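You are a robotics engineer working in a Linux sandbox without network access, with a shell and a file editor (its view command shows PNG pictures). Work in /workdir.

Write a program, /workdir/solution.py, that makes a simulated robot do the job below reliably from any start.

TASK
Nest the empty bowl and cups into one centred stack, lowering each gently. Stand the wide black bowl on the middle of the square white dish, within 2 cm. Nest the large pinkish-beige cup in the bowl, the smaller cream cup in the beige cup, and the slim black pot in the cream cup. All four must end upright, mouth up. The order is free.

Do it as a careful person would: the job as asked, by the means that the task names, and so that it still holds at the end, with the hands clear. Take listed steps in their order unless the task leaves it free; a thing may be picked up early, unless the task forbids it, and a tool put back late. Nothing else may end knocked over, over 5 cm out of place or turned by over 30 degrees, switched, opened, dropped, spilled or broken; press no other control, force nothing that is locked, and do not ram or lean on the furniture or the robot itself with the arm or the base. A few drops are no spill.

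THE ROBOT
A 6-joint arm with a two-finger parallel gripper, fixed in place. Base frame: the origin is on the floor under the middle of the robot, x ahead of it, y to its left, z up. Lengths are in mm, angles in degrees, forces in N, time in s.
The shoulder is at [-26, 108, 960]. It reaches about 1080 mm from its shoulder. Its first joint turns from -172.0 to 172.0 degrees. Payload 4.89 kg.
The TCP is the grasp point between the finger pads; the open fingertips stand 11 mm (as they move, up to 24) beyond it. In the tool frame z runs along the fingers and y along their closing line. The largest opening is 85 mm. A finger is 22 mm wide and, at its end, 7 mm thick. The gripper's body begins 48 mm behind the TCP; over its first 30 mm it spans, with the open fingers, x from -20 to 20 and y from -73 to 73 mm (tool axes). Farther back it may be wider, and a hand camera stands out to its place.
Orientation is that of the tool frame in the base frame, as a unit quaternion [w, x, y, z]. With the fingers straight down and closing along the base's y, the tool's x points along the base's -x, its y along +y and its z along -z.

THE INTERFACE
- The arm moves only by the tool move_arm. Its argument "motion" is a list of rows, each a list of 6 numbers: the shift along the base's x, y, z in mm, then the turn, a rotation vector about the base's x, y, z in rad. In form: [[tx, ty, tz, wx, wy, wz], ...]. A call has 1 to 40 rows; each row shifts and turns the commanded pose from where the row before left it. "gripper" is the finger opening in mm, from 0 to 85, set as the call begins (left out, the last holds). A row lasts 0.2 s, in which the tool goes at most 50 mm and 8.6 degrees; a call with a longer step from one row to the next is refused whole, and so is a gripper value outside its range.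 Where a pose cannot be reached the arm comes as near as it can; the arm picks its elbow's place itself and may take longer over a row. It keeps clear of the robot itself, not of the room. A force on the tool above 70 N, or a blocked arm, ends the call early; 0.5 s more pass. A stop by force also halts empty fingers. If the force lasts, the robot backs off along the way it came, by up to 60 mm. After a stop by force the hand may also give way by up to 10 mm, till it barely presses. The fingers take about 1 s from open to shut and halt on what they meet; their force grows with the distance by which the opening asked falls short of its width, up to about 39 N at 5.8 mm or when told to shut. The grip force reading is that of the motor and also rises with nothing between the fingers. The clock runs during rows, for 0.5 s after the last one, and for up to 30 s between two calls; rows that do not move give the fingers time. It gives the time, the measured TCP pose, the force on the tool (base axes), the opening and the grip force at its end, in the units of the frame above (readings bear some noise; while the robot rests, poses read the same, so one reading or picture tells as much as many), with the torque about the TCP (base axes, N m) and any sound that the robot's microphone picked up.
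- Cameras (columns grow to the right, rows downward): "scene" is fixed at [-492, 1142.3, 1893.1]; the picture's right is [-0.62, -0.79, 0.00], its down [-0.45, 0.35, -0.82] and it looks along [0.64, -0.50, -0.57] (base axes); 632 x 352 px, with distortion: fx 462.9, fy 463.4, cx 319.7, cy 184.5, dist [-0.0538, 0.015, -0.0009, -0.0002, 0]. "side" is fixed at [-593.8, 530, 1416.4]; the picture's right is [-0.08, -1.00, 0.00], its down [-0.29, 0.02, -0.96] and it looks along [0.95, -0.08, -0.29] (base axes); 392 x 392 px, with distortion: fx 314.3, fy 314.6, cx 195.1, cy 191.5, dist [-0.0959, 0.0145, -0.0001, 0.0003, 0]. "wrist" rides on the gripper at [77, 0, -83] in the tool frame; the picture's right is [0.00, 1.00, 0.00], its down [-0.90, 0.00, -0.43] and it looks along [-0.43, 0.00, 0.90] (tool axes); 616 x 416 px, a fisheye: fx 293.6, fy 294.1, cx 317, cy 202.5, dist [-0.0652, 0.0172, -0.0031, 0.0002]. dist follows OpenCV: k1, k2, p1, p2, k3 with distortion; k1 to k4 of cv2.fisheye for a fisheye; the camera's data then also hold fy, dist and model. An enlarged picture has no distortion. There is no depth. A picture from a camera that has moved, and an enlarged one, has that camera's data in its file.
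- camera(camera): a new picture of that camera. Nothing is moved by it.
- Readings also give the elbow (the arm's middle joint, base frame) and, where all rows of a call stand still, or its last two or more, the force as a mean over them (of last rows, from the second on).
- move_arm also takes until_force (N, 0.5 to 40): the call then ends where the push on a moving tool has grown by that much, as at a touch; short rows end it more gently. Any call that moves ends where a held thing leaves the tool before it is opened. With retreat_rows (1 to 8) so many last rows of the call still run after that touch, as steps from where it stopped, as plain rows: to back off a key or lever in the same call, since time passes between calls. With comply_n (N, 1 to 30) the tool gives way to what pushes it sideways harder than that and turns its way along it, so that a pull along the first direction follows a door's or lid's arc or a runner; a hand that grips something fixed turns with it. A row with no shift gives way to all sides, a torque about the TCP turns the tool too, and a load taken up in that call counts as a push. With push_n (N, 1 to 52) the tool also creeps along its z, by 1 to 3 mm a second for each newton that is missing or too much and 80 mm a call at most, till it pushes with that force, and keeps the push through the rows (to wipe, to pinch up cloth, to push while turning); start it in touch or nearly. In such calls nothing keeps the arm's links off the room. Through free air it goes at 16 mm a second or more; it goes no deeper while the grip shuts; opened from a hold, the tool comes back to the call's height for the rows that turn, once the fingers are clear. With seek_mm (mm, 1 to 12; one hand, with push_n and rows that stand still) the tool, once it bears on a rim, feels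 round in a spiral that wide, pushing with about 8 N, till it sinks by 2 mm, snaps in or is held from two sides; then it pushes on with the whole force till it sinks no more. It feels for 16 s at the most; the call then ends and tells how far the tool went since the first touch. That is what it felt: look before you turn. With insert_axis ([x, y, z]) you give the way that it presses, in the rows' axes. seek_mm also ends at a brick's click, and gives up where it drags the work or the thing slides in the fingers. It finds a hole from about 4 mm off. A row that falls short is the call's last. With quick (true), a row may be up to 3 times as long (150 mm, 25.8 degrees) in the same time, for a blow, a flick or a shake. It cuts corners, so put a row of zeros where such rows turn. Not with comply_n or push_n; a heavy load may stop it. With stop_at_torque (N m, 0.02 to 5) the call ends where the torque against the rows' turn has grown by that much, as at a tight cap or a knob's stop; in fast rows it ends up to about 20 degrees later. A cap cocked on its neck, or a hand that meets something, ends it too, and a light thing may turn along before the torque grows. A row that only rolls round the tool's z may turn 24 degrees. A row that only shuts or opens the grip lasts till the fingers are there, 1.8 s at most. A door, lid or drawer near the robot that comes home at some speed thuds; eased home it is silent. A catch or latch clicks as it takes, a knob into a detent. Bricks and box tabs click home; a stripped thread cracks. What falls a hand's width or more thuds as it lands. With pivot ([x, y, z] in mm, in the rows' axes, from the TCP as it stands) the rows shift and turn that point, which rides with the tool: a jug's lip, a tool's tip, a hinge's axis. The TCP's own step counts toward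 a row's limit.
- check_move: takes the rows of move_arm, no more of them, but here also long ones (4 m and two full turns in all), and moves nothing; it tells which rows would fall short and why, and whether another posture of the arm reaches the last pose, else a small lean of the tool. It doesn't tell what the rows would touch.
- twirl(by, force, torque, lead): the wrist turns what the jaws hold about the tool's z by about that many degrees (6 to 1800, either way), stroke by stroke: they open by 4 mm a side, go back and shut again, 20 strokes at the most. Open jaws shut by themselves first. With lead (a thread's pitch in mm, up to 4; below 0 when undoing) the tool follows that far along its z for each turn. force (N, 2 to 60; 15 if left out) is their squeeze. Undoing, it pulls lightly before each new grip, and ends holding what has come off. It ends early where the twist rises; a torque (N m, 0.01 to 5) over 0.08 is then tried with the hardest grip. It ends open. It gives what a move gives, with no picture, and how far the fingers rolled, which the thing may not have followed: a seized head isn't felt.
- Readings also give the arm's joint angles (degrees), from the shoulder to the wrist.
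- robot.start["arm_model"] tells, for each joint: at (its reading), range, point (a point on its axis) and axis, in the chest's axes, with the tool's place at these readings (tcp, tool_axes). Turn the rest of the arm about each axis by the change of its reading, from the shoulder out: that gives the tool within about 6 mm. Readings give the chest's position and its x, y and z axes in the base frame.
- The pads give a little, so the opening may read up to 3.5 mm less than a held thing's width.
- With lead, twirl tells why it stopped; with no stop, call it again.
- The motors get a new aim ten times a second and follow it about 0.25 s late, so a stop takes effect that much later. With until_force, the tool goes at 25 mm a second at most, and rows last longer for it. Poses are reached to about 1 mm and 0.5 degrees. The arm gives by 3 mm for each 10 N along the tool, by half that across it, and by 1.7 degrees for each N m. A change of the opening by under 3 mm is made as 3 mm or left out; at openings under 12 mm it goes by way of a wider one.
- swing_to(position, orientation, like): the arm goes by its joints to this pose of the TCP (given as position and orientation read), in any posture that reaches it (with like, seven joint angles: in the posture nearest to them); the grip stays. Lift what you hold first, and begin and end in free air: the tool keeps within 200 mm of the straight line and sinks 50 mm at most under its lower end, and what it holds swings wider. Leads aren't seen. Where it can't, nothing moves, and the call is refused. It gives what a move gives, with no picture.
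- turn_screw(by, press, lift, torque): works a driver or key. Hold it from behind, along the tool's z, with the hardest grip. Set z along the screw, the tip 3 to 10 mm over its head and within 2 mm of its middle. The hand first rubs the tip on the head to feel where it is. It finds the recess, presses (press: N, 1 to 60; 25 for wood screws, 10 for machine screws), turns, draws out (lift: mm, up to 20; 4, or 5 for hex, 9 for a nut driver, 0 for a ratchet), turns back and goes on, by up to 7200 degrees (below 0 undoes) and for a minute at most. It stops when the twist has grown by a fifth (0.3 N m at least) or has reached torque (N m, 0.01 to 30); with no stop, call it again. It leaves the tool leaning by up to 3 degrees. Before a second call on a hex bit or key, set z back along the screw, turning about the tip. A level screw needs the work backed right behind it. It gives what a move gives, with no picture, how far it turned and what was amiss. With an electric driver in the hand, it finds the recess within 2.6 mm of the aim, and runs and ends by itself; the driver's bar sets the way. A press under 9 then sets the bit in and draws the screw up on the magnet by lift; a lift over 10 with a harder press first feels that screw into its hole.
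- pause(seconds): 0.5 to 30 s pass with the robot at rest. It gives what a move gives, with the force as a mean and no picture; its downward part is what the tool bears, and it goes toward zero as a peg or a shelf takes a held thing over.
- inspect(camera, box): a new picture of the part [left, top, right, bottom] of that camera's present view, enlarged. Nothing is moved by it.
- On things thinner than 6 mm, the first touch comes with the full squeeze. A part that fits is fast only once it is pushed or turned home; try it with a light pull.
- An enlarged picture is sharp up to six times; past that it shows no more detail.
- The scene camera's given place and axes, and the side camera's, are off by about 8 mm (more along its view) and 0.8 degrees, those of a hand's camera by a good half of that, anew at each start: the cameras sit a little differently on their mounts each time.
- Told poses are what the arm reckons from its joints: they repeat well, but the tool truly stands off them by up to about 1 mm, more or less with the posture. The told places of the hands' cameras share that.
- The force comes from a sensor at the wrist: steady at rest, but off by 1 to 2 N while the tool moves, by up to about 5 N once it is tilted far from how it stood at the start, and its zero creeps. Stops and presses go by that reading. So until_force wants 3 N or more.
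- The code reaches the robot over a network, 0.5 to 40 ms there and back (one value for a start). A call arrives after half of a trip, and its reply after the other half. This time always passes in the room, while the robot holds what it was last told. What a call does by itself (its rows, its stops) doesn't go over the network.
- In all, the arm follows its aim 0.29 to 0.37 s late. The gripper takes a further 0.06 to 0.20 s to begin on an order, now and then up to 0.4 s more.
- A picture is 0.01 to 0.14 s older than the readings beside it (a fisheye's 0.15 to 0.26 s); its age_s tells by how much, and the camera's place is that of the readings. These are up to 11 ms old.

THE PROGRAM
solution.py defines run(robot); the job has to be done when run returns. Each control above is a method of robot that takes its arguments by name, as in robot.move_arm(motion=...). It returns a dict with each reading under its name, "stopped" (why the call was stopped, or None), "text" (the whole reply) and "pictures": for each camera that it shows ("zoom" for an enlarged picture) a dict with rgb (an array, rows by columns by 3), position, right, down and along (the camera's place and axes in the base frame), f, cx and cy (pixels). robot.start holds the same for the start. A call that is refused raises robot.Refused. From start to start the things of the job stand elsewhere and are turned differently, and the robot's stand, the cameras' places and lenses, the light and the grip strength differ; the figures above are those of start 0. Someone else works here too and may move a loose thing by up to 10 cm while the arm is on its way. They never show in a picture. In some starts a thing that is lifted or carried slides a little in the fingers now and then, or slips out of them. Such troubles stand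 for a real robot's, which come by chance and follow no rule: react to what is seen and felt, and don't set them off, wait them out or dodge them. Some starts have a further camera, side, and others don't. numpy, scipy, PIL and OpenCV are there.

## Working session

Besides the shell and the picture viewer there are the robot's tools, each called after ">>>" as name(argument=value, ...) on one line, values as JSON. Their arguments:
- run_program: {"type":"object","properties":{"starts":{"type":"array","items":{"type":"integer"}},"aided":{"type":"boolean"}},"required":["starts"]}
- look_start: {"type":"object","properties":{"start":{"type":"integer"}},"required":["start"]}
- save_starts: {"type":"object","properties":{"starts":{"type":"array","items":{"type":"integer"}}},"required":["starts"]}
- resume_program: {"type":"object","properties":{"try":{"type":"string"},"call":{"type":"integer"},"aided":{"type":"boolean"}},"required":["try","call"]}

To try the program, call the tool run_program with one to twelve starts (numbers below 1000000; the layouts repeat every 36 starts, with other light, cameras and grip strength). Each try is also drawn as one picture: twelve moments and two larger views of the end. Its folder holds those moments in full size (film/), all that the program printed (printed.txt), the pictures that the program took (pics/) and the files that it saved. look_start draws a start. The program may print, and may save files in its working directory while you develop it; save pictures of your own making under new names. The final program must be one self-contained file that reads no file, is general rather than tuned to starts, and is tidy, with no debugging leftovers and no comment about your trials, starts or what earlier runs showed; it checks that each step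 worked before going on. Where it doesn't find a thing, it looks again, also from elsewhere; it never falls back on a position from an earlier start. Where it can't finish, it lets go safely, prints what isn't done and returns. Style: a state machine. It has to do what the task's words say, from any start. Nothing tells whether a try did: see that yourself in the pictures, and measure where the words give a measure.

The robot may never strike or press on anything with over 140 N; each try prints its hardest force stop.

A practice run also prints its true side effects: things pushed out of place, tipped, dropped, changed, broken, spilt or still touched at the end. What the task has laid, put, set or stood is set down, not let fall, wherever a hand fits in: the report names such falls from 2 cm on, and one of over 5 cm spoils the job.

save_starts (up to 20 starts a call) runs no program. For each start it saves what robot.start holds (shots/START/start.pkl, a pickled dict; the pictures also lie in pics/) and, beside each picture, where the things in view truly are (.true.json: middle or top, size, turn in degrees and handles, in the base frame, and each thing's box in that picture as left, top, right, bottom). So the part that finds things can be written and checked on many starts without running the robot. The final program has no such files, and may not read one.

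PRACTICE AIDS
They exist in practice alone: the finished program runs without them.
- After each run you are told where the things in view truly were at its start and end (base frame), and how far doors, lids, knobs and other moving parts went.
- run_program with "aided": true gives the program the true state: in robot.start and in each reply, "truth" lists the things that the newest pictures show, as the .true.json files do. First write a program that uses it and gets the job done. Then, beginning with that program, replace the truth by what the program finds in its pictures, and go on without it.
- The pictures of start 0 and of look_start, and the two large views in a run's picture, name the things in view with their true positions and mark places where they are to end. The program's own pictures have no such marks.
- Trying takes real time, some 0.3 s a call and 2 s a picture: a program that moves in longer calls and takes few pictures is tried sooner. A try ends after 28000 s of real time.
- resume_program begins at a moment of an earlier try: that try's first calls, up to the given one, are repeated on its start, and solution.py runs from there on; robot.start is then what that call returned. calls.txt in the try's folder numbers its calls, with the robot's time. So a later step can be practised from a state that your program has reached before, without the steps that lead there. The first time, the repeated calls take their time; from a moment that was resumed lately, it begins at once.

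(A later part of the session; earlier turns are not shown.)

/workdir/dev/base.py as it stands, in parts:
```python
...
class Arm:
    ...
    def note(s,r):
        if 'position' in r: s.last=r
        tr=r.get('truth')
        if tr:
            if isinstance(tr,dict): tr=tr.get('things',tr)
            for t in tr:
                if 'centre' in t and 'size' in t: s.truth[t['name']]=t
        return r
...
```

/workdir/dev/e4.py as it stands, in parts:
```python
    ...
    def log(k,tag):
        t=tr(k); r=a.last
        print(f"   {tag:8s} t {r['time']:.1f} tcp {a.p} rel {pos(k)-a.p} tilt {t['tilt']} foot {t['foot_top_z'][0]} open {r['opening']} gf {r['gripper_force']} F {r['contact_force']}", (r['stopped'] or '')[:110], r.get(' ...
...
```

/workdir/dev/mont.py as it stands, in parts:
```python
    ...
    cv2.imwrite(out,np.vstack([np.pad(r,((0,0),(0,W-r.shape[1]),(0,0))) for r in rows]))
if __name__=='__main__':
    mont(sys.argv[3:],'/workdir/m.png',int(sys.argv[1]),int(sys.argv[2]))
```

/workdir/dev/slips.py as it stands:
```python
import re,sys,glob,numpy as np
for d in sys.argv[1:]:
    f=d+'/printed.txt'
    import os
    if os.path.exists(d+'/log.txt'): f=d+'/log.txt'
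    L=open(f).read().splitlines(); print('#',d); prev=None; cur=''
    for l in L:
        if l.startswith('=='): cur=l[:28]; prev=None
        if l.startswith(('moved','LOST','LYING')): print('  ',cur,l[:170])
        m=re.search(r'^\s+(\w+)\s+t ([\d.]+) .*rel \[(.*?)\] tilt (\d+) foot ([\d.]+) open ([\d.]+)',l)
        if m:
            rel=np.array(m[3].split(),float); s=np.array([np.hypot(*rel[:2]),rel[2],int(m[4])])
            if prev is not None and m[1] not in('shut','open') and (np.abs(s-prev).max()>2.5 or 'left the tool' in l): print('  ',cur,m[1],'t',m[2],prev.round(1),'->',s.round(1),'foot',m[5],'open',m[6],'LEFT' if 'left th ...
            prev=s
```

>>> run_program(starts=[7,9,12,13,14,18,19,22,24,27,32,35], aided=true)

```text
start 7: the program ran to its end; ended at 172 s after 123 calls; force stops 0; side effects: none; picture: runs/007_start7/film.png
truly, at the start (base frame, mm): tint bowl middle [447.0, 579.0, 910.0], turned -69.0 degrees; pill dish middle [478.0, 329.0, 887.0], turned 158.0 degrees; brush cup middle [450.0, 41.0, 928.0], turned 173.0 degrees; dosing cup middle [417.0, -50.0, 918.0], turned 73.0 degrees; brush cup top [450.0, 41.0, 885.0], turned 173.0 degrees; brush pot middle [606.0, 609.0, 930.0], turned -2.0 degrees; dosing cup top [417.0, -50.0, 885.0], turned 73.0 degrees
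truly, at the end (base frame, mm): tint bowl middle [478.0, 328.0, 914.0], turned -81.0 degrees; pill dish middle [478.0, 329.0, 887.0], turned 158.0 degrees; brush cup middle [479.0, 329.0, 937.0], turned -154.0 degrees; tint bowl top [478.0, 328.0, 889.0], turned -81.0 degrees; dosing cup middle [479.0, 329.0, 932.0], turned 118.0 degrees; brush cup top [479.0, 329.0, 894.0], turned -154.0 degrees; brush pot middle [480.0, 329.0, 949.0], turned -12.0 degrees; dosing cup top [479.0, 329.0, 899.0], turned 118.0 degrees; felt bit middle [698.0, 362.0, 893.0], turned to -0.0 degrees (shut 0.0, open 360.0); press-on nail holder middle [678.0, 480.0, 894.0], turned -90.0 degrees; nail buffer switch middle [698.0, 244.0, 911.0], slid to 0.0 (shut 0.0, open 13.0); nail buffer middle [698.0, 273.0, 893.0], turned -90.0 degrees; press-on nail holder middle [733.0, 480.0, 894.0], turned -90.0 degrees; nail lamp start button middle [693.0, 615.0, 968.0], slid to -0.0 (shut 0.0, open 3.0); powder compact lid middle [803.0, 230.0, 895.0], turned to -0.0 degrees (shut 0.0, open 125.0); powder compact middle [803.0, 230.0, 885.0], turned -82.0 degrees
truly, parts that move: nail buffer switch slides from 0 (shut) to 13 (open) mm: 0 at the start, 0 to 0 on the way, 0 at the end; brush washer start button slides from 0 (shut) to 3 (open) mm: -0 at the start, -0 to -0 on the way, -0 at the end; scrub disc turns from 0 (shut) to 360 (open) degrees: -0 at the start, -0 to -0 on the way, -0 at the end; heated hair brush switch slides from 0 (shut) to 13 (open) mm: -0 at the start, -0 to -0 on the way, -0 at the end; powder compact lid turns from 0 (shut) to 125 (open) degrees: -0 at the start, -0 to -0 on the way, -0 at the end; felt bit turns from 0 (shut) to 360 (open) degrees: -0 at the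 start, -0 to -0 on the way, -0 at the end; nail lamp start button slides from 0 (shut) to 3 (open) mm: -0 at the start, -0 to -0 on the way, -0 at the end; wax warmer dial turns from 0 (shut) to 240 (open) degrees: 0 at the start, 0 to 0 on the way, 0 at the end

start 9: the program ran to its end; ended at 208 s after 143 calls; force stops 0; side effects: none; picture: runs/007_start9/film.png
truly, at the start (base frame, mm): tint bowl middle [528.0, 515.0, 910.0], turned -159.0 degrees; pill dish middle [538.0, 267.0, 887.0], turned -139.0 degrees; brush cup middle [374.0, 243.0, 928.0], turned 20.0 degrees; tint bowl top [528.0, 515.0, 885.0], turned -159.0 degrees; dosing cup middle [399.0, 65.0, 918.0], turned 15.0 degrees; brush cup top [374.0, 243.0, 885.0], turned 20.0 degrees; brush pot middle [425.0, 817.0, 930.0], turned -46.0 degrees; dosing cup top [399.0, 65.0, 885.0], turned 15.0 degrees; nail buffer switch middle [648.0, 194.0, 911.0], slid to 0.0 (shut 0.0, open 13.0)
truly, at the end (base frame, mm): tint bowl middle [539.0, 266.0, 914.0], turned -179.0 degrees; pill dish middle [538.0, 267.0, 887.0], turned -139.0 degrees; brush cup middle [539.0, 267.0, 937.0], turned 12.0 degrees; tint bowl top [539.0, 266.0, 889.0], turned -179.0 degrees; dosing cup middle [540.0, 267.0, 932.0], turned 33.0 degrees; brush cup top [539.0, 267.0, 894.0], turned 12.0 degrees; brush pot middle [541.0, 266.0, 949.0], turned -83.0 degrees; dosing cup top [540.0, 267.0, 899.0], turned 33.0 degrees; felt bit middle [648.0, 312.0, 893.0], turned to -0.0 degrees (shut 0.0, open 360.0); nail buffer switch middle [648.0, 194.0, 911.0], slid to 0.0 (shut 0.0, open 13.0); nail buffer middle [648.0, 223.0, 893.0], turned -90.0 degrees; press-on nail holder middle [628.0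, 430.0, 894.0], turned -90.0 degrees; press-on nail holder middle [683.0, 430.0, 894.0], turned -90.0 degrees; powder compact lid middle [753.0, 180.0, 895.0], turned to -0.0 degrees (shut 0.0, open 125.0); powder compact middle [753.0, 180.0, 885.0], turned -82.0 degrees; make-up mirror head middle [878.0, 330.0, 1090.0], turned to 0.0 degrees (shut 0.0, open 30.0)
truly, parts that move: nail buffer switch slides from 0 (shut) to 13 (open) mm: 0 at the start, 0 to 0 on the way, 0 at the end; powder compact lid turns from 0 (shut) to 125 (open) degrees: -0 at the start, -0 to -0 on the way, -0 at the end; heated hair brush switch slides from 0 (shut) to 13 (open) mm: -0 at the start, -0 to -0 on the way, -0 at the end; brush washer start button slides from 0 (shut) to 3 (open) mm: -0 at the start, -0 to -0 on the way, -0 at the end; felt bit turns from 0 (shut) to 360 (open) degrees: -0 at the start, -0 to -0 on the way, -0 at the end; make-up mirror head turns from 0 (shut) to 30 (open) degrees: 0 at the start, 0 to 0 on the way, 0 at the end; nail lamp start button slides from 0 (shut) to 3 (open) mm: -0 at the start, -0 to -0 on the way, -0 at the end; make-up mirror switch slides from 0 (shut) to 13 (open) mm: 0 at the start, 0 to 0 on the way, 0 at the end

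start 12: the program ran to its end; ended at 210 s after 148 calls; force stops 0; side effects: none; picture: runs/007_start12/film.png
truly, at the start (base frame, mm): tint bowl middle [506.0, 605.0, 910.0], turned 61.0 degrees; pill dish middle [413.0, 428.0, 887.0], turned 117.0 degrees; brush cup middle [502.0, 280.0, 928.0], turned 96.0 degrees; tint bowl top [506.0, 605.0, 885.0], turned 61.0 degrees; dosing cup middle [412.0, 247.0, 918.0], turned -81.0 degrees; brush cup top [502.0, 280.0, 885.0], turned 96.0 degrees; brush pot middle [449.0, 942.0, 930.0], turned -69.0 degrees; dosing cup top [412.0, 247.0, 885.0], turned -81.0 degrees
truly, at the end (base frame, mm): tint bowl middle [413.0, 428.0, 914.0], turned 50.0 degrees; pill dish middle [413.0, 428.0, 887.0], turned 117.0 degrees; brush cup middle [412.0, 427.0, 937.0], turned 115.0 degrees; tint bowl top [413.0, 428.0, 889.0], turned 50.0 degrees; dosing cup middle [412.0, 427.0, 932.0], turned -65.0 degrees; brush cup top [412.0, 427.0, 894.0], turned 115.0 degrees; brush pot middle [412.0, 428.0, 949.0], turned -87.0 degrees; dosing cup top [412.0, 427.0, 899.0], turned -65.0 degrees; press-on nail holder middle [628.0, 530.0, 894.0], turned -90.0 degrees; felt bit middle [648.0, 412.0, 893.0], turned to -0.0 degrees (shut 0.0, open 360.0); nail lamp start button middle [643.0, 665.0, 968.0], slid to -0.0 (shut 0.0, open 3.0); press-on nail holder middle [683.0, 530.0, 894.0], turned -90.0 degrees; nail buffer middle [648.0, 323.0, 893.0], turned -90.0 degrees; nail buffer switch middle [648.0, 294.0, 911.0], slid to 0.0 (shut 0.0, open 13.0); nail lamp middle [673.0, 710.0, 922.0], turned -90.0 degrees; powder compact lid middle [753.0, 280.0, 895.0], turned to -0.0 degrees (shut 0.0, open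 125.0)
truly, parts that move: nail buffer switch slides from 0 (shut) to 13 (open) mm: 0 at the start, 0 to 0 on the way, 0 at the end; felt bit turns from 0 (shut) to 360 (open) degrees: -0 at the start, -0 to -0 on the way, -0 at the end; powder compact lid turns from 0 (shut) to 125 (open) degrees: -0 at the start, -0 to -0 on the way, -0 at the end; nail lamp start button slides from 0 (shut) to 3 (open) mm: -0 at the start, -0 to -0 on the way, -0 at the end; hair clip jaw turns from 0 (shut) to 20 (open) degrees: -0 at the start, -0 to -0 on the way, -0 at the end; hair clip jaw turns from 0 (shut) to 20 (open) degrees: -0 at the start, -0 to -0 on the way, -0 at the end; hair clip jaw turns from 0 (shut) to 20 (open) degrees: -0 at the start, -0 to -0 on the way, -0 at the end; make-up mirror switch slides from 0 (shut) to 13 (open) mm: 0 at the start, 0 to 0 on the way, 0 at the end

start 13: the program ran to its end; ended at 203 s after 143 calls; force stops 0; side effects: none; picture: runs/007_start13/film.png
truly, at the start (base frame, mm): tint bowl middle [629.0, 625.0, 910.0], turned 17.0 degrees; pill dish middle [634.0, 370.0, 887.0], turned 39.0 degrees; brush cup middle [590.0, 209.0, 928.0], turned 65.0 degrees; dosing cup middle [474.0, 299.0, 918.0], turned -174.0 degrees; brush cup top [590.0, 209.0, 885.0], turned 65.0 degrees; brush pot middle [556.0, 835.0, 930.0], turned -7.0 degrees; dosing cup top [474.0, 299.0, 885.0], turned -174.0 degrees
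truly, at the end (base frame, mm): tint bowl middle [635.0, 369.0, 914.0], turned -3.0 degrees; pill dish middle [634.0, 370.0, 887.0], turned 39.0 degrees; brush cup middle [635.0, 369.0, 937.0], turned 80.0 degrees; tint bowl top [635.0, 369.0, 889.0], turned -3.0 degrees; dosing cup middle [636.0, 369.0, 932.0], turned -177.0 degrees; brush cup top [635.0, 369.0, 894.0], turned 80.0 degrees; brush pot middle [636.0, 369.0, 949.0], turned -37.0 degrees; dosing cup top [636.0, 369.0, 899.0], turned -177.0 degrees; felt bit middle [748.0, 412.0, 893.0], turned to -0.0 degrees (shut 0.0, open 360.0); nail buffer switch middle [748.0, 294.0, 911.0], slid to 0.0 (shut 0.0, open 13.0); nail buffer middle [748.0, 323.0, 893.0], turned -90.0 degrees; press-on nail holder middle [728.0, 530.0, 894.0], turned -90.0 degrees; press-on nail holder middle [783.0, 530.0, 894.0], turned -90.0 degrees; powder compact lid middle [853.0, 280.0, 895.0], turned to -0.0 degrees (shut 0.0, open 125.0); powder compact middle [853.0, 280.0, 885.0], turned -82.0 degrees; nail lamp start button middle [743.0, 665.0, 968.0], slid to -0.0 (shut 0.0, open 3.0)
truly, parts that move: nail buffer switch slides from 0 (shut) to 13 (open) mm: 0 at the start, 0 to 0 on the way, 0 at the end; felt bit turns from 0 (shut) to 360 (open) degrees: -0 at the start, -0 to -0 on the way, -0 at the end; powder compact lid turns from 0 (shut) to 125 (open) degrees: -0 at the start, -0 to -0 on the way, -0 at the end; brush washer start button slides from 0 (shut) to 3 (open) mm: -0 at the start, -0 to -0 on the way, -0 at the end; heated hair brush switch slides from 0 (shut) to 13 (open) mm: -0 at the start, -0 to -0 on the way, -0 at the end; nail lamp start button slides from 0 (shut) to 3 (open) mm: -0 at the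 start, -0 to -0 on the way, -0 at the end; make-up mirror head turns from 0 (shut) to 30 (open) degrees: 0 at the start, 0 to 0 on the way, 0 at the end; make-up mirror switch slides from 0 (shut) to 13 (open) mm: 0 at the start, 0 to 0 on the way, 0 at the end

start 14: the program ran to its end; ended at 214 s after 143 calls; force stops 0; side effects: none; picture: runs/007_start14/film.png
truly, at the start (base frame, mm): tint bowl middle [483.0, 808.0, 910.0], turned 122.0 degrees; pill dish middle [488.0, 245.0, 887.0], turned -85.0 degrees; brush cup middle [372.0, 245.0, 928.0], turned -102.0 degrees; tint bowl top [483.0, 808.0, 885.0], turned 122.0 degrees; dosing cup middle [384.0, -28.0, 918.0], turned 32.0 degrees; brush cup top [372.0, 245.0, 885.0], turned -102.0 degrees; brush pot middle [361.0, 937.0, 930.0], turned 15.0 degrees; dosing cup top [384.0, -28.0, 885.0], turned 32.0 degrees
truly, at the end (base frame, mm): tint bowl middle [487.0, 244.0, 914.0], turned 94.0 degrees; pill dish middle [488.0, 245.0, 887.0], turned -85.0 degrees; brush cup middle [488.0, 243.0, 937.0], turned -110.0 degrees; tint bowl top [487.0, 244.0, 889.0], turned 94.0 degrees; dosing cup middle [487.0, 244.0, 932.0], turned 66.0 degrees; brush cup top [488.0, 243.0, 894.0], turned -110.0 degrees; brush pot middle [487.0, 244.0, 949.0], turned -30.0 degrees; dosing cup top [487.0, 244.0, 899.0], turned 66.0 degrees; nail buffer switch middle [648.0, 294.0, 911.0], slid to 0.0 (shut 0.0, open 13.0); nail buffer middle [648.0, 323.0, 893.0], turned -90.0 degrees; felt bit middle [648.0, 412.0, 893.0], turned to -0.0 degrees (shut 0.0, open 360.0); heated hair brush middle [648.0, 70.0, 901.0], turned -90.0 degrees; powder compact lid middle [753.0, 280.0, 895.0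], turned to -0.0 degrees (shut 0.0, open 125.0); powder compact middle [753.0, 280.0, 885.0], turned -82.0 degrees; heat mat middle [648.0, 70.0, 881.0], turned -90.0 degrees; press-on nail holder middle [628.0, 530.0, 894.0], turned -90.0 degrees
truly, parts that move: heated hair brush switch slides from 0 (shut) to 13 (open) mm: -0 at the start, -0 to -0 on the way, -0 at the end; brush washer start button slides from 0 (shut) to 3 (open) mm: -0 at the start, -0 to -0 on the way, -0 at the end; scrub disc turns from 0 (shut) to 360 (open) degrees: -0 at the start, -0 to -0 on the way, -0 at the end; nail buffer switch slides from 0 (shut) to 13 (open) mm: 0 at the start, 0 to 0 on the way, 0 at the end; powder compact lid turns from 0 (shut) to 125 (open) degrees: -0 at the start, -0 to -0 on the way, -0 at the end; felt bit turns from 0 (shut) to 360 (open) degrees: -0 at the start, -0 to -0 on the way, -0 at the end; nail lamp start button slides from 0 (shut) to 3 (open) mm: -0 at the start, -0 to -0 on the way, -0 at the end; hair clip jaw turns from 0 (shut) to 20 (open) degrees: -0 at the start, -0 to -0 on the way, -0 at the end

start 18: the program ran to its end; ended at 209 s after 143 calls; force stops 0; side effects: none; picture: runs/007_start18/film.png
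truly, at the start (base frame, mm): tint bowl middle [943.0, 46.0, 910.0], turned -116.0 degrees; pill dish middle [703.0, 28.0, 887.0], turned 44.0 degrees; brush cup middle [528.0, -212.0, 928.0], turned 51.0 degrees; tint bowl top [943.0, 46.0, 885.0], turned -116.0 degrees; dosing cup middle [314.0, -492.0, 918.0], turned -49.0 degrees; brush cup top [528.0, -212.0, 885.0], turned 51.0 degrees; brush pot middle [1085.0, 155.0, 930.0], turned -71.0 degrees; dosing cup top [314.0, -492.0, 885.0], turned -49.0 degrees; heated hair brush switch middle [479.0, -579.0, 916.0], slid to -0.0 (shut 0.0, open 13.0); heated hair brush middle [543.0, -515.0, 901.0], turned -135.0 degrees
truly, at the end (base frame, mm): tint bowl middle [703.0, 28.0, 914.0], turned -125.0 degrees; pill dish middle [703.0, 28.0, 887.0], turned 44.0 degrees; brush cup middle [703.0, 28.0, 937.0], turned 74.0 degrees; tint bowl top [703.0, 28.0, 889.0], turned -125.0 degrees; dosing cup middle [703.0, 28.0, 932.0], turned 16.0 degrees; brush cup top [703.0, 28.0, 894.0], turned 74.0 degrees; brush pot middle [702.0, 28.0, 949.0], turned -71.0 degrees; dosing cup top [703.0, 28.0, 899.0], turned 16.0 degrees; nail lamp start button middle [960.0, -90.0, 968.0], slid to -0.0 (shut 0.0, open 3.0); press-on nail holder middle [854.0, -175.0, 894.0], turned -135.0 degrees; nail lamp middle [1013.0, -80.0, 922.0], turned -135.0 degrees; press-on nail holder middle [893.0, -214.0, 894.0], turned -135.0 degrees; felt bit middle [785.0, -273.0, 893.0], turned to -0.0 degrees (shut 0.0, open 360.0); nail polish cap middle [1104.0, 49.0, 936.0], turned -108.0 degrees; nail polish bottle middle [1104.0, 49.0, 905.0], turned -108.0 degrees; nail polish cap middle [1144.0, 72.0, 936.0], turned -117.0 degrees
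truly, parts that move: heated hair brush switch slides from 0 (shut) to 13 (open) mm: -0 at the start, -0 to -0 on the way, -0 at the end; nail buffer switch slides from 0 (shut) to 13 (open) mm: 0 at the start, 0 to 0 on the way, 0 at the end; felt bit turns from 0 (shut) to 360 (open) degrees: -0 at the start, -0 to -0 on the way, -0 at the end; powder compact lid turns from 0 (shut) to 125 (open) degrees: -0 at the start, -0 to -0 on the way, -0 at the end; brush washer start button slides from 0 (shut) to 3 (open) mm: -0 at the start, -0 to -0 on the way, -0 at the end; nail lamp start button slides from 0 (shut) to 3 (open) mm: -0 at the start, -0 to -0 on the way, -0 at the end; top right vanity bench drawer slides from 0 (shut) to 615 (open) mm: 0 at the start, 0 to 0 on the way, 0 at the end

start 19: the program ran to its end; ended at 205 s after 143 calls; force stops 0; side effects: none; picture: runs/007_start19/film.png
truly, at the start (base frame, mm): tint bowl middle [543.0, 526.0, 910.0], turned 69.0 degrees; pill dish middle [501.0, 335.0, 887.0], turned -7.0 degrees; brush cup middle [648.0, 194.0, 928.0], turned 45.0 degrees; dosing cup middle [564.0, 29.0, 918.0], turned -55.0 degrees; brush cup top [648.0, 194.0, 885.0], turned 45.0 degrees; brush pot middle [682.0, 827.0, 930.0], turned 19.0 degrees; dosing cup top [564.0, 29.0, 885.0], turned -55.0 degrees
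truly, at the end (base frame, mm): tint bowl middle [502.0, 334.0, 914.0], turned 60.0 degrees; pill dish middle [501.0, 335.0, 887.0], turned -7.0 degrees; brush cup middle [499.0, 334.0, 937.0], turned 64.0 degrees; tint bowl top [502.0, 334.0, 889.0], turned 60.0 degrees; dosing cup middle [499.0, 335.0, 932.0], turned -21.0 degrees; brush cup top [499.0, 334.0, 894.0], turned 64.0 degrees; brush pot middle [499.0, 336.0, 949.0], turned 3.0 degrees; dosing cup top [499.0, 335.0, 899.0], turned -21.0 degrees; felt bit middle [748.0, 362.0, 893.0], turned to -0.0 degrees (shut 0.0, open 360.0); press-on nail holder middle [728.0, 480.0, 894.0], turned -90.0 degrees; nail buffer middle [748.0, 273.0, 893.0], turned -90.0 degrees; nail buffer switch middle [748.0, 244.0, 911.0], slid to 0.0 (shut 0.0, open 13.0); press-on nail holder middle [783.0, 480.0, 894.0], turned -90.0 degrees; nail lamp start button middle [743.0, 615.0, 968.0], slid to -0.0 (shut 0.0, open 3.0); powder compact lid middle [853.0, 230.0, 895.0], turned to -0.0 degrees (shut 0.0, open 125.0); powder compact middle [853.0, 230.0, 885.0], turned -82.0 degrees
truly, parts that move: heated hair brush switch slides from 0 (shut) to 13 (open) mm: -0 at the start, -0 to -0 on the way, -0 at the end; nail buffer switch slides from 0 (shut) to 13 (open) mm: 0 at the start, 0 to 0 on the way, 0 at the end; brush washer start button slides from 0 (shut) to 3 (open) mm: -0 at the start, -0 to -0 on the way, -0 at the end; powder compact lid turns from 0 (shut) to 125 (open) degrees: -0 at the start, -0 to -0 on the way, -0 at the end; felt bit turns from 0 (shut) to 360 (open) degrees: -0 at the start, -0 to -0 on the way, -0 at the end; nail lamp start button slides from 0 (shut) to 3 (open) mm: -0 at the start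, -0 to -0 on the way, -0 at the end

start 22: the program ran to its end; ended at 203 s after 143 calls; force stops 0; side effects: none; picture: runs/007_start22/film.png
truly, at the start (base frame, mm): tint bowl middle [603.0, 660.0, 910.0], turned -118.0 degrees; pill dish middle [596.0, 322.0, 887.0], turned -111.0 degrees; brush cup middle [470.0, 194.0, 928.0], turned 0.0 degrees; tint bowl top [603.0, 660.0, 885.0], turned -118.0 degrees; dosing cup middle [605.0, -99.0, 918.0], turned -139.0 degrees; brush cup top [470.0, 194.0, 885.0], turned 0.0 degrees; brush pot middle [622.0, 784.0, 930.0], turned -118.0 degrees; dosing cup top [605.0, -99.0, 885.0], turned -139.0 degrees
truly, at the end (base frame, mm): tint bowl middle [596.0, 322.0, 914.0], turned -139.0 degrees; pill dish middle [596.0, 322.0, 887.0], turned -111.0 degrees; brush cup middle [597.0, 322.0, 937.0], turned 6.0 degrees; tint bowl top [596.0, 322.0, 889.0], turned -139.0 degrees; dosing cup middle [598.0, 323.0, 932.0], turned -98.0 degrees; brush cup top [597.0, 322.0, 894.0], turned 6.0 degrees; brush pot middle [597.0, 324.0, 949.0], turned -142.0 degrees; dosing cup top [598.0, 323.0, 899.0], turned -98.0 degrees; felt bit middle [748.0, 362.0, 893.0], turned to -0.0 degrees (shut 0.0, open 360.0); nail buffer switch middle [748.0, 244.0, 911.0], slid to 0.0 (shut 0.0, open 13.0); nail buffer middle [748.0, 273.0, 893.0], turned -90.0 degrees; press-on nail holder middle [728.0, 480.0, 894.0], turned -90.0 degrees; press-on nail holder middle [783.0, 480.0, 894.0], turned -90.0 degrees; nail lamp start button middle [743.0, 615.0, 968.0], slid to -0.0 (shut 0.0, open 3.0); powder compact lid middle [853.0, 230.0, 895.0], turned to -0.0 degrees (shut 0.0, open 125.0); powder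 compact middle [853.0, 230.0, 885.0], turned -82.0 degrees
truly, parts that move: heated hair brush switch slides from 0 (shut) to 13 (open) mm: -0 at the start, -0 to -0 on the way, -0 at the end; nail buffer switch slides from 0 (shut) to 13 (open) mm: 0 at the start, 0 to 0 on the way, 0 at the end; brush washer start button slides from 0 (shut) to 3 (open) mm: -0 at the start, -0 to -0 on the way, -0 at the end; felt bit turns from 0 (shut) to 360 (open) degrees: -0 at the start, -0 to -0 on the way, -0 at the end; powder compact lid turns from 0 (shut) to 125 (open) degrees: -0 at the start, -0 to -0 on the way, -0 at the end; nail lamp start button slides from 0 (shut) to 3 (open) mm: -0 at the start, -0 to -0 on the way, -0 at the end; wax warmer dial turns from 0 (shut) to 240 (open) degrees: 0 at the start, 0 to 0 on the way, 0 at the end; make-up mirror head turns from 0 (shut) to 30 (open) degrees: 0 at the start, 0 to 0 on the way, 0 at the end

start 24: the program ran to its end; ended at 216 s after 156 calls; force stops 0; side effects: none; picture: runs/007_start24/film.png
truly, at the start (base frame, mm): tint bowl middle [643.0, 648.0, 910.0], turned -92.0 degrees; pill dish middle [576.0, 322.0, 887.0], turned -138.0 degrees; brush cup middle [629.0, 66.0, 928.0], turned -98.0 degrees; dosing cup middle [504.0, 65.0, 918.0], turned -105.0 degrees; brush cup top [629.0, 66.0, 885.0], turned -98.0 degrees; brush pot middle [565.0, 851.0, 930.0], turned 111.0 degrees; dosing cup top [504.0, 65.0, 885.0], turned -105.0 degrees
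truly, at the end (base frame, mm): tint bowl middle [576.0, 322.0, 914.0], turned -112.0 degrees; pill dish middle [576.0, 322.0, 887.0], turned -138.0 degrees; brush cup middle [576.0, 323.0, 937.0], turned -77.0 degrees; tint bowl top [576.0, 322.0, 889.0], turned -112.0 degrees; dosing cup middle [575.0, 323.0, 932.0], turned -80.0 degrees; brush cup top [576.0, 323.0, 894.0], turned -77.0 degrees; brush pot middle [576.0, 323.0, 949.0], turned 78.0 degrees; dosing cup top [575.0, 323.0, 899.0], turned -80.0 degrees; felt bit middle [748.0, 362.0, 893.0], turned to -0.0 degrees (shut 0.0, open 360.0); nail buffer switch middle [748.0, 244.0, 911.0], slid to 0.0 (shut 0.0, open 13.0); nail buffer middle [748.0, 273.0, 893.0], turned -90.0 degrees; press-on nail holder middle [728.0, 480.0, 894.0], turned -90.0 degrees; press-on nail holder middle [783.0, 480.0, 894.0], turned -90.0 degrees; powder compact lid middle [853.0, 230.0, 895.0], turned to -0.0 degrees (shut 0.0, open 125.0); powder compact middle [853.0, 230.0, 885.0], turned -82.0 degrees; make-up mirror switch middle [930.0, 386.0, 908.0], slid to 0.0 (shut 0.0, open 13.0)
truly, parts that move: heated hair brush switch slides from 0 (shut) to 13 (open) mm: -0 at the start, -0 to -0 on the way, -0 at the end; nail buffer switch slides from 0 (shut) to 13 (open) mm: 0 at the start, 0 to 0 on the way, 0 at the end; powder compact lid turns from 0 (shut) to 125 (open) degrees: -0 at the start, -0 to -0 on the way, -0 at the end; brush washer start button slides from 0 (shut) to 3 (open) mm: -0 at the start, -0 to -0 on the way, -0 at the end; felt bit turns from 0 (shut) to 360 (open) degrees: -0 at the start, -0 to -0 on the way, -0 at the end; nail lamp start button slides from 0 (shut) to 3 (open) mm: -0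 at the start, -0 to -0 on the way, -0 at the end; make-up mirror switch slides from 0 (shut) to 13 (open) mm: 0 at the start, 0 to 0 on the way, 0 at the end; hair clip jaw turns from 0 (shut) to 20 (open) degrees: -0 at the start, -0 to -0 on the way, -0 at the end

start 27: the program ran to its end; ended at 170 s after 118 calls; force stops 0; side effects: none; picture: runs/007_start27/film.png
truly, at the start (base frame, mm): tint bowl middle [647.0, 594.0, 910.0], turned -91.0 degrees; pill dish middle [583.0, 380.0, 887.0], turned 2.0 degrees; brush cup middle [500.0, 125.0, 928.0], turned -77.0 degrees; tint bowl top [647.0, 594.0, 885.0], turned -91.0 degrees; dosing cup middle [553.0, 17.0, 918.0], turned 43.0 degrees; brush cup top [500.0, 125.0, 885.0], turned -77.0 degrees; brush pot middle [561.0, 487.0, 930.0], turned -151.0 degrees; dosing cup top [553.0, 17.0, 885.0], turned 43.0 degrees
truly, at the end (base frame, mm): tint bowl middle [584.0, 380.0, 914.0], turned -105.0 degrees; pill dish middle [583.0, 380.0, 887.0], turned 2.0 degrees; brush cup middle [584.0, 380.0, 937.0], turned -57.0 degrees; tint bowl top [584.0, 380.0, 889.0], turned -105.0 degrees; dosing cup middle [584.0, 379.0, 932.0], turned 76.0 degrees; brush cup top [584.0, 380.0, 894.0], turned -57.0 degrees; brush pot middle [584.0, 380.0, 949.0], turned -159.0 degrees; dosing cup top [584.0, 379.0, 899.0], turned 76.0 degrees; press-on nail holder middle [728.0, 480.0, 894.0], turned -90.0 degrees; felt bit middle [748.0, 362.0, 893.0], turned to -0.0 degrees (shut 0.0, open 360.0); press-on nail holder middle [783.0, 480.0, 894.0], turned -90.0 degrees; nail lamp start button middle [743.0, 615.0, 968.0], slid to -0.0 (shut 0.0, open 3.0); nail buffer middle [748.0,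 273.0, 893.0], turned -90.0 degrees; nail buffer switch middle [748.0, 244.0, 911.0], slid to 0.0 (shut 0.0, open 13.0); nail lamp middle [773.0, 660.0, 922.0], turned -90.0 degrees; powder compact lid middle [853.0, 230.0, 895.0], turned to -0.0 degrees (shut 0.0, open 125.0)
truly, parts that move: heated hair brush switch slides from 0 (shut) to 13 (open) mm: -0 at the start, -0 to -0 on the way, -0 at the end; brush washer start button slides from 0 (shut) to 3 (open) mm: -0 at the start, -0 to -0 on the way, -0 at the end; nail buffer switch slides from 0 (shut) to 13 (open) mm: 0 at the start, 0 to 0 on the way, 0 at the end; powder compact lid turns from 0 (shut) to 125 (open) degrees: -0 at the start, -0 to -0 on the way, -0 at the end; felt bit turns from 0 (shut) to 360 (open) degrees: -0 at the start, -0 to -0 on the way, -0 at the end; nail lamp start button slides from 0 (shut) to 3 (open) mm: -0 at the start, -0 to -0 on the way, -0 at the end; make-up mirror switch slides from 0 (shut) to 13 (open) mm: 0 at the start, 0 to 0 on the way, 0 at the end; make-up mirror head turns from 0 (shut) to 30 (open) degrees: 0 at the start, 0 to 0 on the way, 0 at the end

start 32: the program ran to its end; ended at 172 s after 118 calls; force stops 0; side effects: none; picture: runs/007_start32/film.png
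truly, at the start (base frame, mm): tint bowl middle [445.0, 525.0, 910.0], turned -173.0 degrees; pill dish middle [437.0, 120.0, 887.0], turned -177.0 degrees; brush cup middle [568.0, 175.0, 928.0], turned 111.0 degrees; tint bowl top [445.0, 525.0, 885.0], turned -173.0 degrees; dosing cup middle [518.0, -135.0, 918.0], turned 70.0 degrees; brush cup top [568.0, 175.0, 885.0], turned 111.0 degrees; brush pot middle [434.0, 629.0, 930.0], turned 132.0 degrees; dosing cup top [518.0, -135.0, 885.0], turned 70.0 degrees; heated hair brush switch middle [698.0, -121.0, 916.0], slid to -0.0 (shut 0.0, open 13.0); heated hair brush middle [698.0, -30.0, 901.0], turned -90.0 degrees; heat mat middle [698.0, -30.0, 881.0], turned -90.0 degrees
truly, at the end (base frame, mm): tint bowl middle [437.0, 120.0, 914.0], turned 154.0 degrees; pill dish middle [437.0, 120.0, 887.0], turned -177.0 degrees; brush cup middle [437.0, 120.0, 937.0], turned 110.0 degrees; tint bowl top [437.0, 120.0, 889.0], turned 154.0 degrees; dosing cup middle [437.0, 119.0, 932.0], turned 104.0 degrees; brush cup top [437.0, 120.0, 894.0], turned 110.0 degrees; brush pot middle [437.0, 119.0, 949.0], turned 90.0 degrees; dosing cup top [437.0, 119.0, 899.0], turned 104.0 degrees; nail buffer switch middle [698.0, 194.0, 911.0], slid to 0.0 (shut 0.0, open 13.0); nail buffer middle [698.0, 223.0, 893.0], turned -90.0 degrees; heated hair brush middle [698.0, -30.0, 901.0], turned -90.0 degrees; felt bit middle [698.0, 312.0, 893.0], turned to -0.0 degrees (shut 0.0, open 360.0); heat mat middle [698.0, -30.0, 881.0], turned -90.0 degrees; powder compact lid middle [803.0, 180.0, 895.0], turned to -0.0 degrees (shut 0.0, open 125.0); heated hair brush switch middle [698.0, -121.0, 916.0], slid to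 -0.0 (shut 0.0, open 13.0); powder compact middle [803.0, 180.0, 885.0], turned -82.0 degrees
truly, parts that move: heated hair brush switch slides from 0 (shut) to 13 (open) mm: -0 at the start, -0 to -0 on the way, -0 at the end; nail buffer switch slides from 0 (shut) to 13 (open) mm: 0 at the start, 0 to 0 on the way, 0 at the end; brush washer start button slides from 0 (shut) to 3 (open) mm: -0 at the start, -0 to -0 on the way, -0 at the end; powder compact lid turns from 0 (shut) to 125 (open) degrees: -0 at the start, -0 to -0 on the way, -0 at the end; felt bit turns from 0 (shut) to 360 (open) degrees: -0 at the start, -0 to -0 on the way, -0 at the end; nail lamp start button slides from 0 (shut) to 3 (open) mm: -0 at the start, -0 to -0 on the way, -0 at the end

start 35: the program ran to its end; ended at 210 s after 143 calls; force stops 0; side effects: none; picture: runs/007_start35/film.png
truly, at the start (base frame, mm): tint bowl middle [614.0, 593.0, 910.0], turned 57.0 degrees; pill dish middle [496.0, 338.0, 887.0], turned 177.0 degrees; brush cup middle [527.0, 96.0, 928.0], turned -22.0 degrees; dosing cup middle [660.0, -130.0, 918.0], turned 31.0 degrees; brush cup top [527.0, 96.0, 885.0], turned -22.0 degrees; brush pot middle [524.0, 840.0, 930.0], turned -140.0 degrees; dosing cup top [660.0, -130.0, 885.0], turned 31.0 degrees
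truly, at the end (base frame, mm): tint bowl middle [497.0, 338.0, 914.0], turned 45.0 degrees; pill dish middle [496.0, 338.0, 887.0], turned 177.0 degrees; brush cup middle [497.0, 337.0, 937.0], turned 4.0 degrees; tint bowl top [497.0, 338.0, 889.0], turned 45.0 degrees; dosing cup middle [496.0, 336.0, 932.0], turned 80.0 degrees; brush cup top [497.0, 337.0, 894.0], turned 4.0 degrees; brush pot middle [497.0, 337.0, 949.0], turned -163.0 degrees; dosing cup top [496.0, 336.0, 899.0], turned 80.0 degrees; felt bit middle [748.0, 362.0, 893.0], turned to -0.0 degrees (shut 0.0, open 360.0); press-on nail holder middle [728.0, 480.0, 894.0], turned -90.0 degrees; nail buffer middle [748.0, 273.0, 893.0], turned -90.0 degrees; nail buffer switch middle [748.0, 244.0, 911.0], slid to 0.0 (shut 0.0, open 13.0); press-on nail holder middle [783.0, 480.0, 894.0], turned -90.0 degrees; nail lamp start button middle [743.0, 615.0, 968.0], slid to -0.0 (shut 0.0, open 3.0); powder compact lid middle [853.0, 230.0, 895.0], turned to -0.0 degrees (shut 0.0, open 125.0); powder compact middle [853.0, 230.0, 885.0], turned -82.0 degrees
truly, parts that move: nail buffer switch slides from 0 (shut) to 13 (open) mm: 0 at the start, 0 to 0 on the way, 0 at the end; felt bit turns from 0 (shut) to 360 (open) degrees: -0 at the start, -0 to -0 on the way, -0 at the end; powder compact lid turns from 0 (shut) to 125 (open) degrees: -0 at the start, -0 to -0 on the way, -0 at the end; brush washer start button slides from 0 (shut) to 3 (open) mm: -0 at the start, -0 to -0 on the way, -0 at the end; heated hair brush switch slides from 0 (shut) to 13 (open) mm: -0 at the start, -0 to -0 on the way, -0 at the end; nail lamp start button slides from 0 (shut) to 3 (open) mm: -0 at the start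, -0 to -0 on the way, -0 at the end; hair clip jaw turns from 0 (shut) to 20 (open) degrees: -0 at the start, -0 to -0 on the way, -0 at the end
```

```bash
cd /workdir; python3 dev/slips.py runs/007_start* | cut -c1-220
```

```text
# runs/007_start12
   == bowl -> dish 0 {'name': ' moved [506. 605. 910.] [446. 657. 910.] 27.7
# runs/007_start13
# runs/007_start14
   == bowl -> dish 0 {'name': ' near t 50.1 [ 47.9 -31.9   1. ] -> [ 48.4 -35.4   2. ] foot 992.0 open 2.9 
# runs/007_start18
   == beige -> bowl 0 {'name':  near t 119.2 [  0.9 -36.7   1. ] -> [  0.6 -30.5   1. ] foot 1001.0 open 67.5 
# runs/007_start19
# runs/007_start22
# runs/007_start24
   == beige -> bowl 0 {'name':  up t 111.0 [  0.3 -35.7   0. ] -> [  2.3 -74.2   0. ] foot 880.0 open 52.4 LEFT
   == beige -> bowl 0 {'name':  LOST {'name': 'brush cup', 'centre': [628.0, 68.0, 928.0], 'size': [72.0, 68.0, 95.0], 'yaw': -102.0, 'tilt': 0, 'foot_top_z': [880.0, 975.0]}
# runs/007_start27
# runs/007_start32
# runs/007_start35
# runs/007_start7
   == bowl -> dish 0 {'name': ' moved [447. 579. 910.] [465. 518. 910.] 30.2
# runs/007_start9
```

```bash
cd /workdir; cat > dev/v1.py <<'E'
import numpy as np, cv2, pickle, glob, time, sys
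from scipy.optimize import least_squares
from scipy.spatial.transform import Rotation as Rot
np.set_printoptions(precision=2, suppress=True, linewidth=200)
NAMES={'bowl':'tint bowl','beige':'brush cup','cream':'dosing cup','pot':'brush pot','dish':'pill dish'}
def unit(v): return v/(np.linalg.norm(v,axis=-1,keepdims=True)+1e-12)
class View:
    def __init__(s,pic,mount=np.zeros(6)):
        s.pic=pic; s.rgb=np.asarray(pic['rgb'],np.float32)
        s.told_axes=Rot.from_matrix(np.array([pic['right'],pic['down'],pic['along']],float).T).as_matrix()
        s.told_eye=np.array(pic['position'],float); s.set_mount(mount)
    def placed(s,m): return s.told_eye+s.told_axes@m[:3], s.told_axes@Rot.from_rotvec(m[3:],degrees=True).as_matrix()
    def set_mount(s,m): s.eye,s.axes=s.placed(m)
    def project(s,P):
        pic=s.pic; c=(P-s.eye)@s.axes; x,y,z=c[...,0],c[...,1],c[...,2]
        if pic.get('model')=='fisheye':
            r=np.hypot(x,y)+1e-9; th=np.arctan2(r,z); k=pic['dist']; t2=th*th
            g=th*(1+t2*(k[0]+t2*(k[1]+t2*(k[2]+t2*k[3]))))/r; x,y=x*g,y*g; ok=th<1.08
        else:
            ok=z>1; z=np.maximum(z,1); x,y=x/z,y/z; r2=x*x+y*y; ok=ok&(r2<2.5)
            if 'dist' in pic:
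                k1,k2,p1,p2,k3=pic['dist']; g=1+r2*(k1+r2*(k2+r2*k3))
                x,y=x*g+2*p1*x*y+p2*(r2+2*x*x),y*g+p1*(r2+2*y*y)+2*p2*x*y
        uv=np.stack([pic['f']*x+pic['cx'],pic.get('fy',pic['f'])*y+pic['cy']],-1)+OFF
        return np.where(ok[...,None],uv,-1e3)
OFF=-0.5
def sample(img,uv,fill=np.nan):
    flat=uv.reshape(-1,2).astype(np.float32); n=len(flat); w=1024
    flat=np.pad(flat,((0,-n%w),(0,0))).reshape(-1,w,2)
    out=cv2.remap(img,flat,None,cv2.INTER_LINEAR,borderMode=cv2.BORDER_CONSTANT,borderValue=[fill]*4)
    return out.reshape(-1,*img.shape[2:])[:n].reshape(uv.shape[:-1]+img.shape[2:])
def plane(c,half,pitch,z):
    a=np.arange(-half,half+1e-6,pitch); X,Y=np.meshgrid(c[0]+a,c[1]+a,indexing='ij'); return np.stack([X,Y,np.full_like(X,z)],-1)
def grain(v,grid):
    g=sample(np.log(v.rgb.mean(2)+8),v.project(grid)); ok=np.isfinite(g); g=np.where(ok,g,np.nanmean(g))
    d=cv2.GaussianBlur(g,(0,0),1.0)-cv2.GaussianBlur(g,(0,0),4)
    return np.clip(d,-.08,.08)*ok
def calibrate(views,c,z0=880.,verbose=False):
    m=np.zeros(7)
    for reach in (14,3):
        grid=plane(c,170,1,z0+m[6]); G=[grain(v,grid) for v in views]; pairs=[]
        for i in range(len(views)):
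            for j in range(i):
                A=[];B=[]
                for a in range(40,len(grid)-40,30):
                    for b in range(40,len(grid)-40,30):
                        t=G[i][a-18:a+19,b-18:b+19]
                        if t.std()<.004: continue
                        s=cv2.matchTemplate(G[j][a-18-reach:a+19+reach,b-18-reach:b+19+reach],t,cv2.TM_CCOEFF_NORMED)
                        k,l=np.unravel_index(s.argmax(),s.shape)
                        if s[k,l]<.6 or min(k,l)==0 or max(k,l)==2*reach: continue
                        pk=lambda w:(w[0]-w[2])/(2*(w[0]-2*w[1]+w[2])-1e-9)
                        A.append(grid[a,b]); B.append(grid[a,b]+[k-reach+pk(s[k-1:k+2,l]),l-reach+pk(s[k,l-1:l+2]),0])
                if A: pairs.append([(v,(np.array(P)-v.eye)@v.axes) for v,P in((views[i],A),(views[j],B))])
        def hit(v,rays,m):
            e,ax=v.placed(m[:6]); d=rays@ax.T; return e[:2]+d[:,:2]*((z0+m[6]-e[2])/d[:,2:])
        def res(m): return np.concatenate([(hit(*a,m)-hit(*b,m)).ravel() for a,b in pairs]+[m/np.array([10,10,10,1,1,1,20])])
        m=least_squares(res,m,loss='soft_l1',f_scale=.5).x
        m=least_squares(res,m,loss='cauchy',f_scale=.4).x
        r=res(m)
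        for v in views: v.set_mount(m[:6])
        if verbose: print('  n',len(r)//2,'med',np.median(np.abs(r)).round(2),m)
    return m
def load(f): return pickle.load(open(f,'rb'))
if __name__=='__main__':
    out={}
    for d in sorted(glob.glob('/workdir/runs/00[67]_start*')):
        D=[load(f) for f in sorted(glob.glob(d+'/cal*.pkl'))]
        c=np.array(D[0]['truth']['pill dish']['centre']); V=[View(x['pic']) for x in D]
        t=time.time(); print(d[-12:],end=''); m=calibrate(V,c); out[d]=m; print(m,round(time.time()-t,1))
    pickle.dump(out,open('/workdir/dev/mounts.pkl','wb'))
    g=plane(c,170,1,880); cv2.imwrite('/workdir/m.png',np.vstack([np.hstack([np.nan_to_num(sample(v.rgb,v.project(g)))[...,::-1] for v in V]),np.hstack([np.repeat((grain(v,g)*1500+128)[...,None],3,2) for v in V])]))
    calibrate([View(x['pic']) for x in D],c,verbose=True)
E
python3 dev/v1.py
```

```text
s/006_start0[-1.52  2.22  0.34 -0.17 -0.12 -0.02 -1.71] 0.5
s/006_start1[ 0.  0. -0.  0.  0.  0.  0.] 0.4
s/006_start2[0. 0. 0. 0. 0. 0. 0.] 0.5
s/006_start3[ 2.25 -8.53 26.15 -0.26  0.07  0.29  0.04] 0.5
s/006_start4[ 0.  0. -0.  0.  0.  0.  0.] 0.4
s/006_start5[ 0.  0. -0.  0.  0.  0.  0.] 0.4
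/007_start12[1.25 2.64 0.99 0.15 0.32 0.1  0.18] 0.5
/007_start13[ -0.51 -46.79 249.61   1.     0.36   0.29  -1.17] 0.5
/007_start14[-1.72 -6.23 25.95  0.12  0.42  0.05 -0.14] 0.5
/007_start18[ 0.03 -9.96 56.89  0.29 -0.38  0.56  1.77] 0.5
/007_start19[ 54.91  -0.1    0.09   0.    -0.    -0.   307.42] 0.5
/007_start22[0. 0. 0. 0. 0. 0. 0.] 0.4
/007_start24[ 0.  0. -0.  0.  0.  0.  0.] 0.4
/007_start27[   0.   -225.42    0.09    0.01   -0.     -0.    116.06] 0.5
/007_start32[ 1.4  -0.87  0.3  -0.7  -0.59 -0.33  6.08] 0.5
/007_start35[ 0.  0. -0.  0.  0.  0.  0.] 0.4
s/007_start7[ 39.07  -0.52 205.01  -0.04   1.99  -0.02 137.4 ] 0.5
s/007_start9[  1.   -42.26 227.4    0.03   0.39  -2.08   0.  ] 0.5
  n 361 med 0.59 [  2.78 -42.73 232.93   0.05  -1.57   0.31   0.57]
  n 27 med 0.33 [  1.   -42.26 227.4    0.03   0.39  -2.08   0.  ][ WARN:0@8.917] global loadsave.cpp:1063 imwrite_ Unsupported depth image for selected encoder is fallbacked to CV_8U.
```

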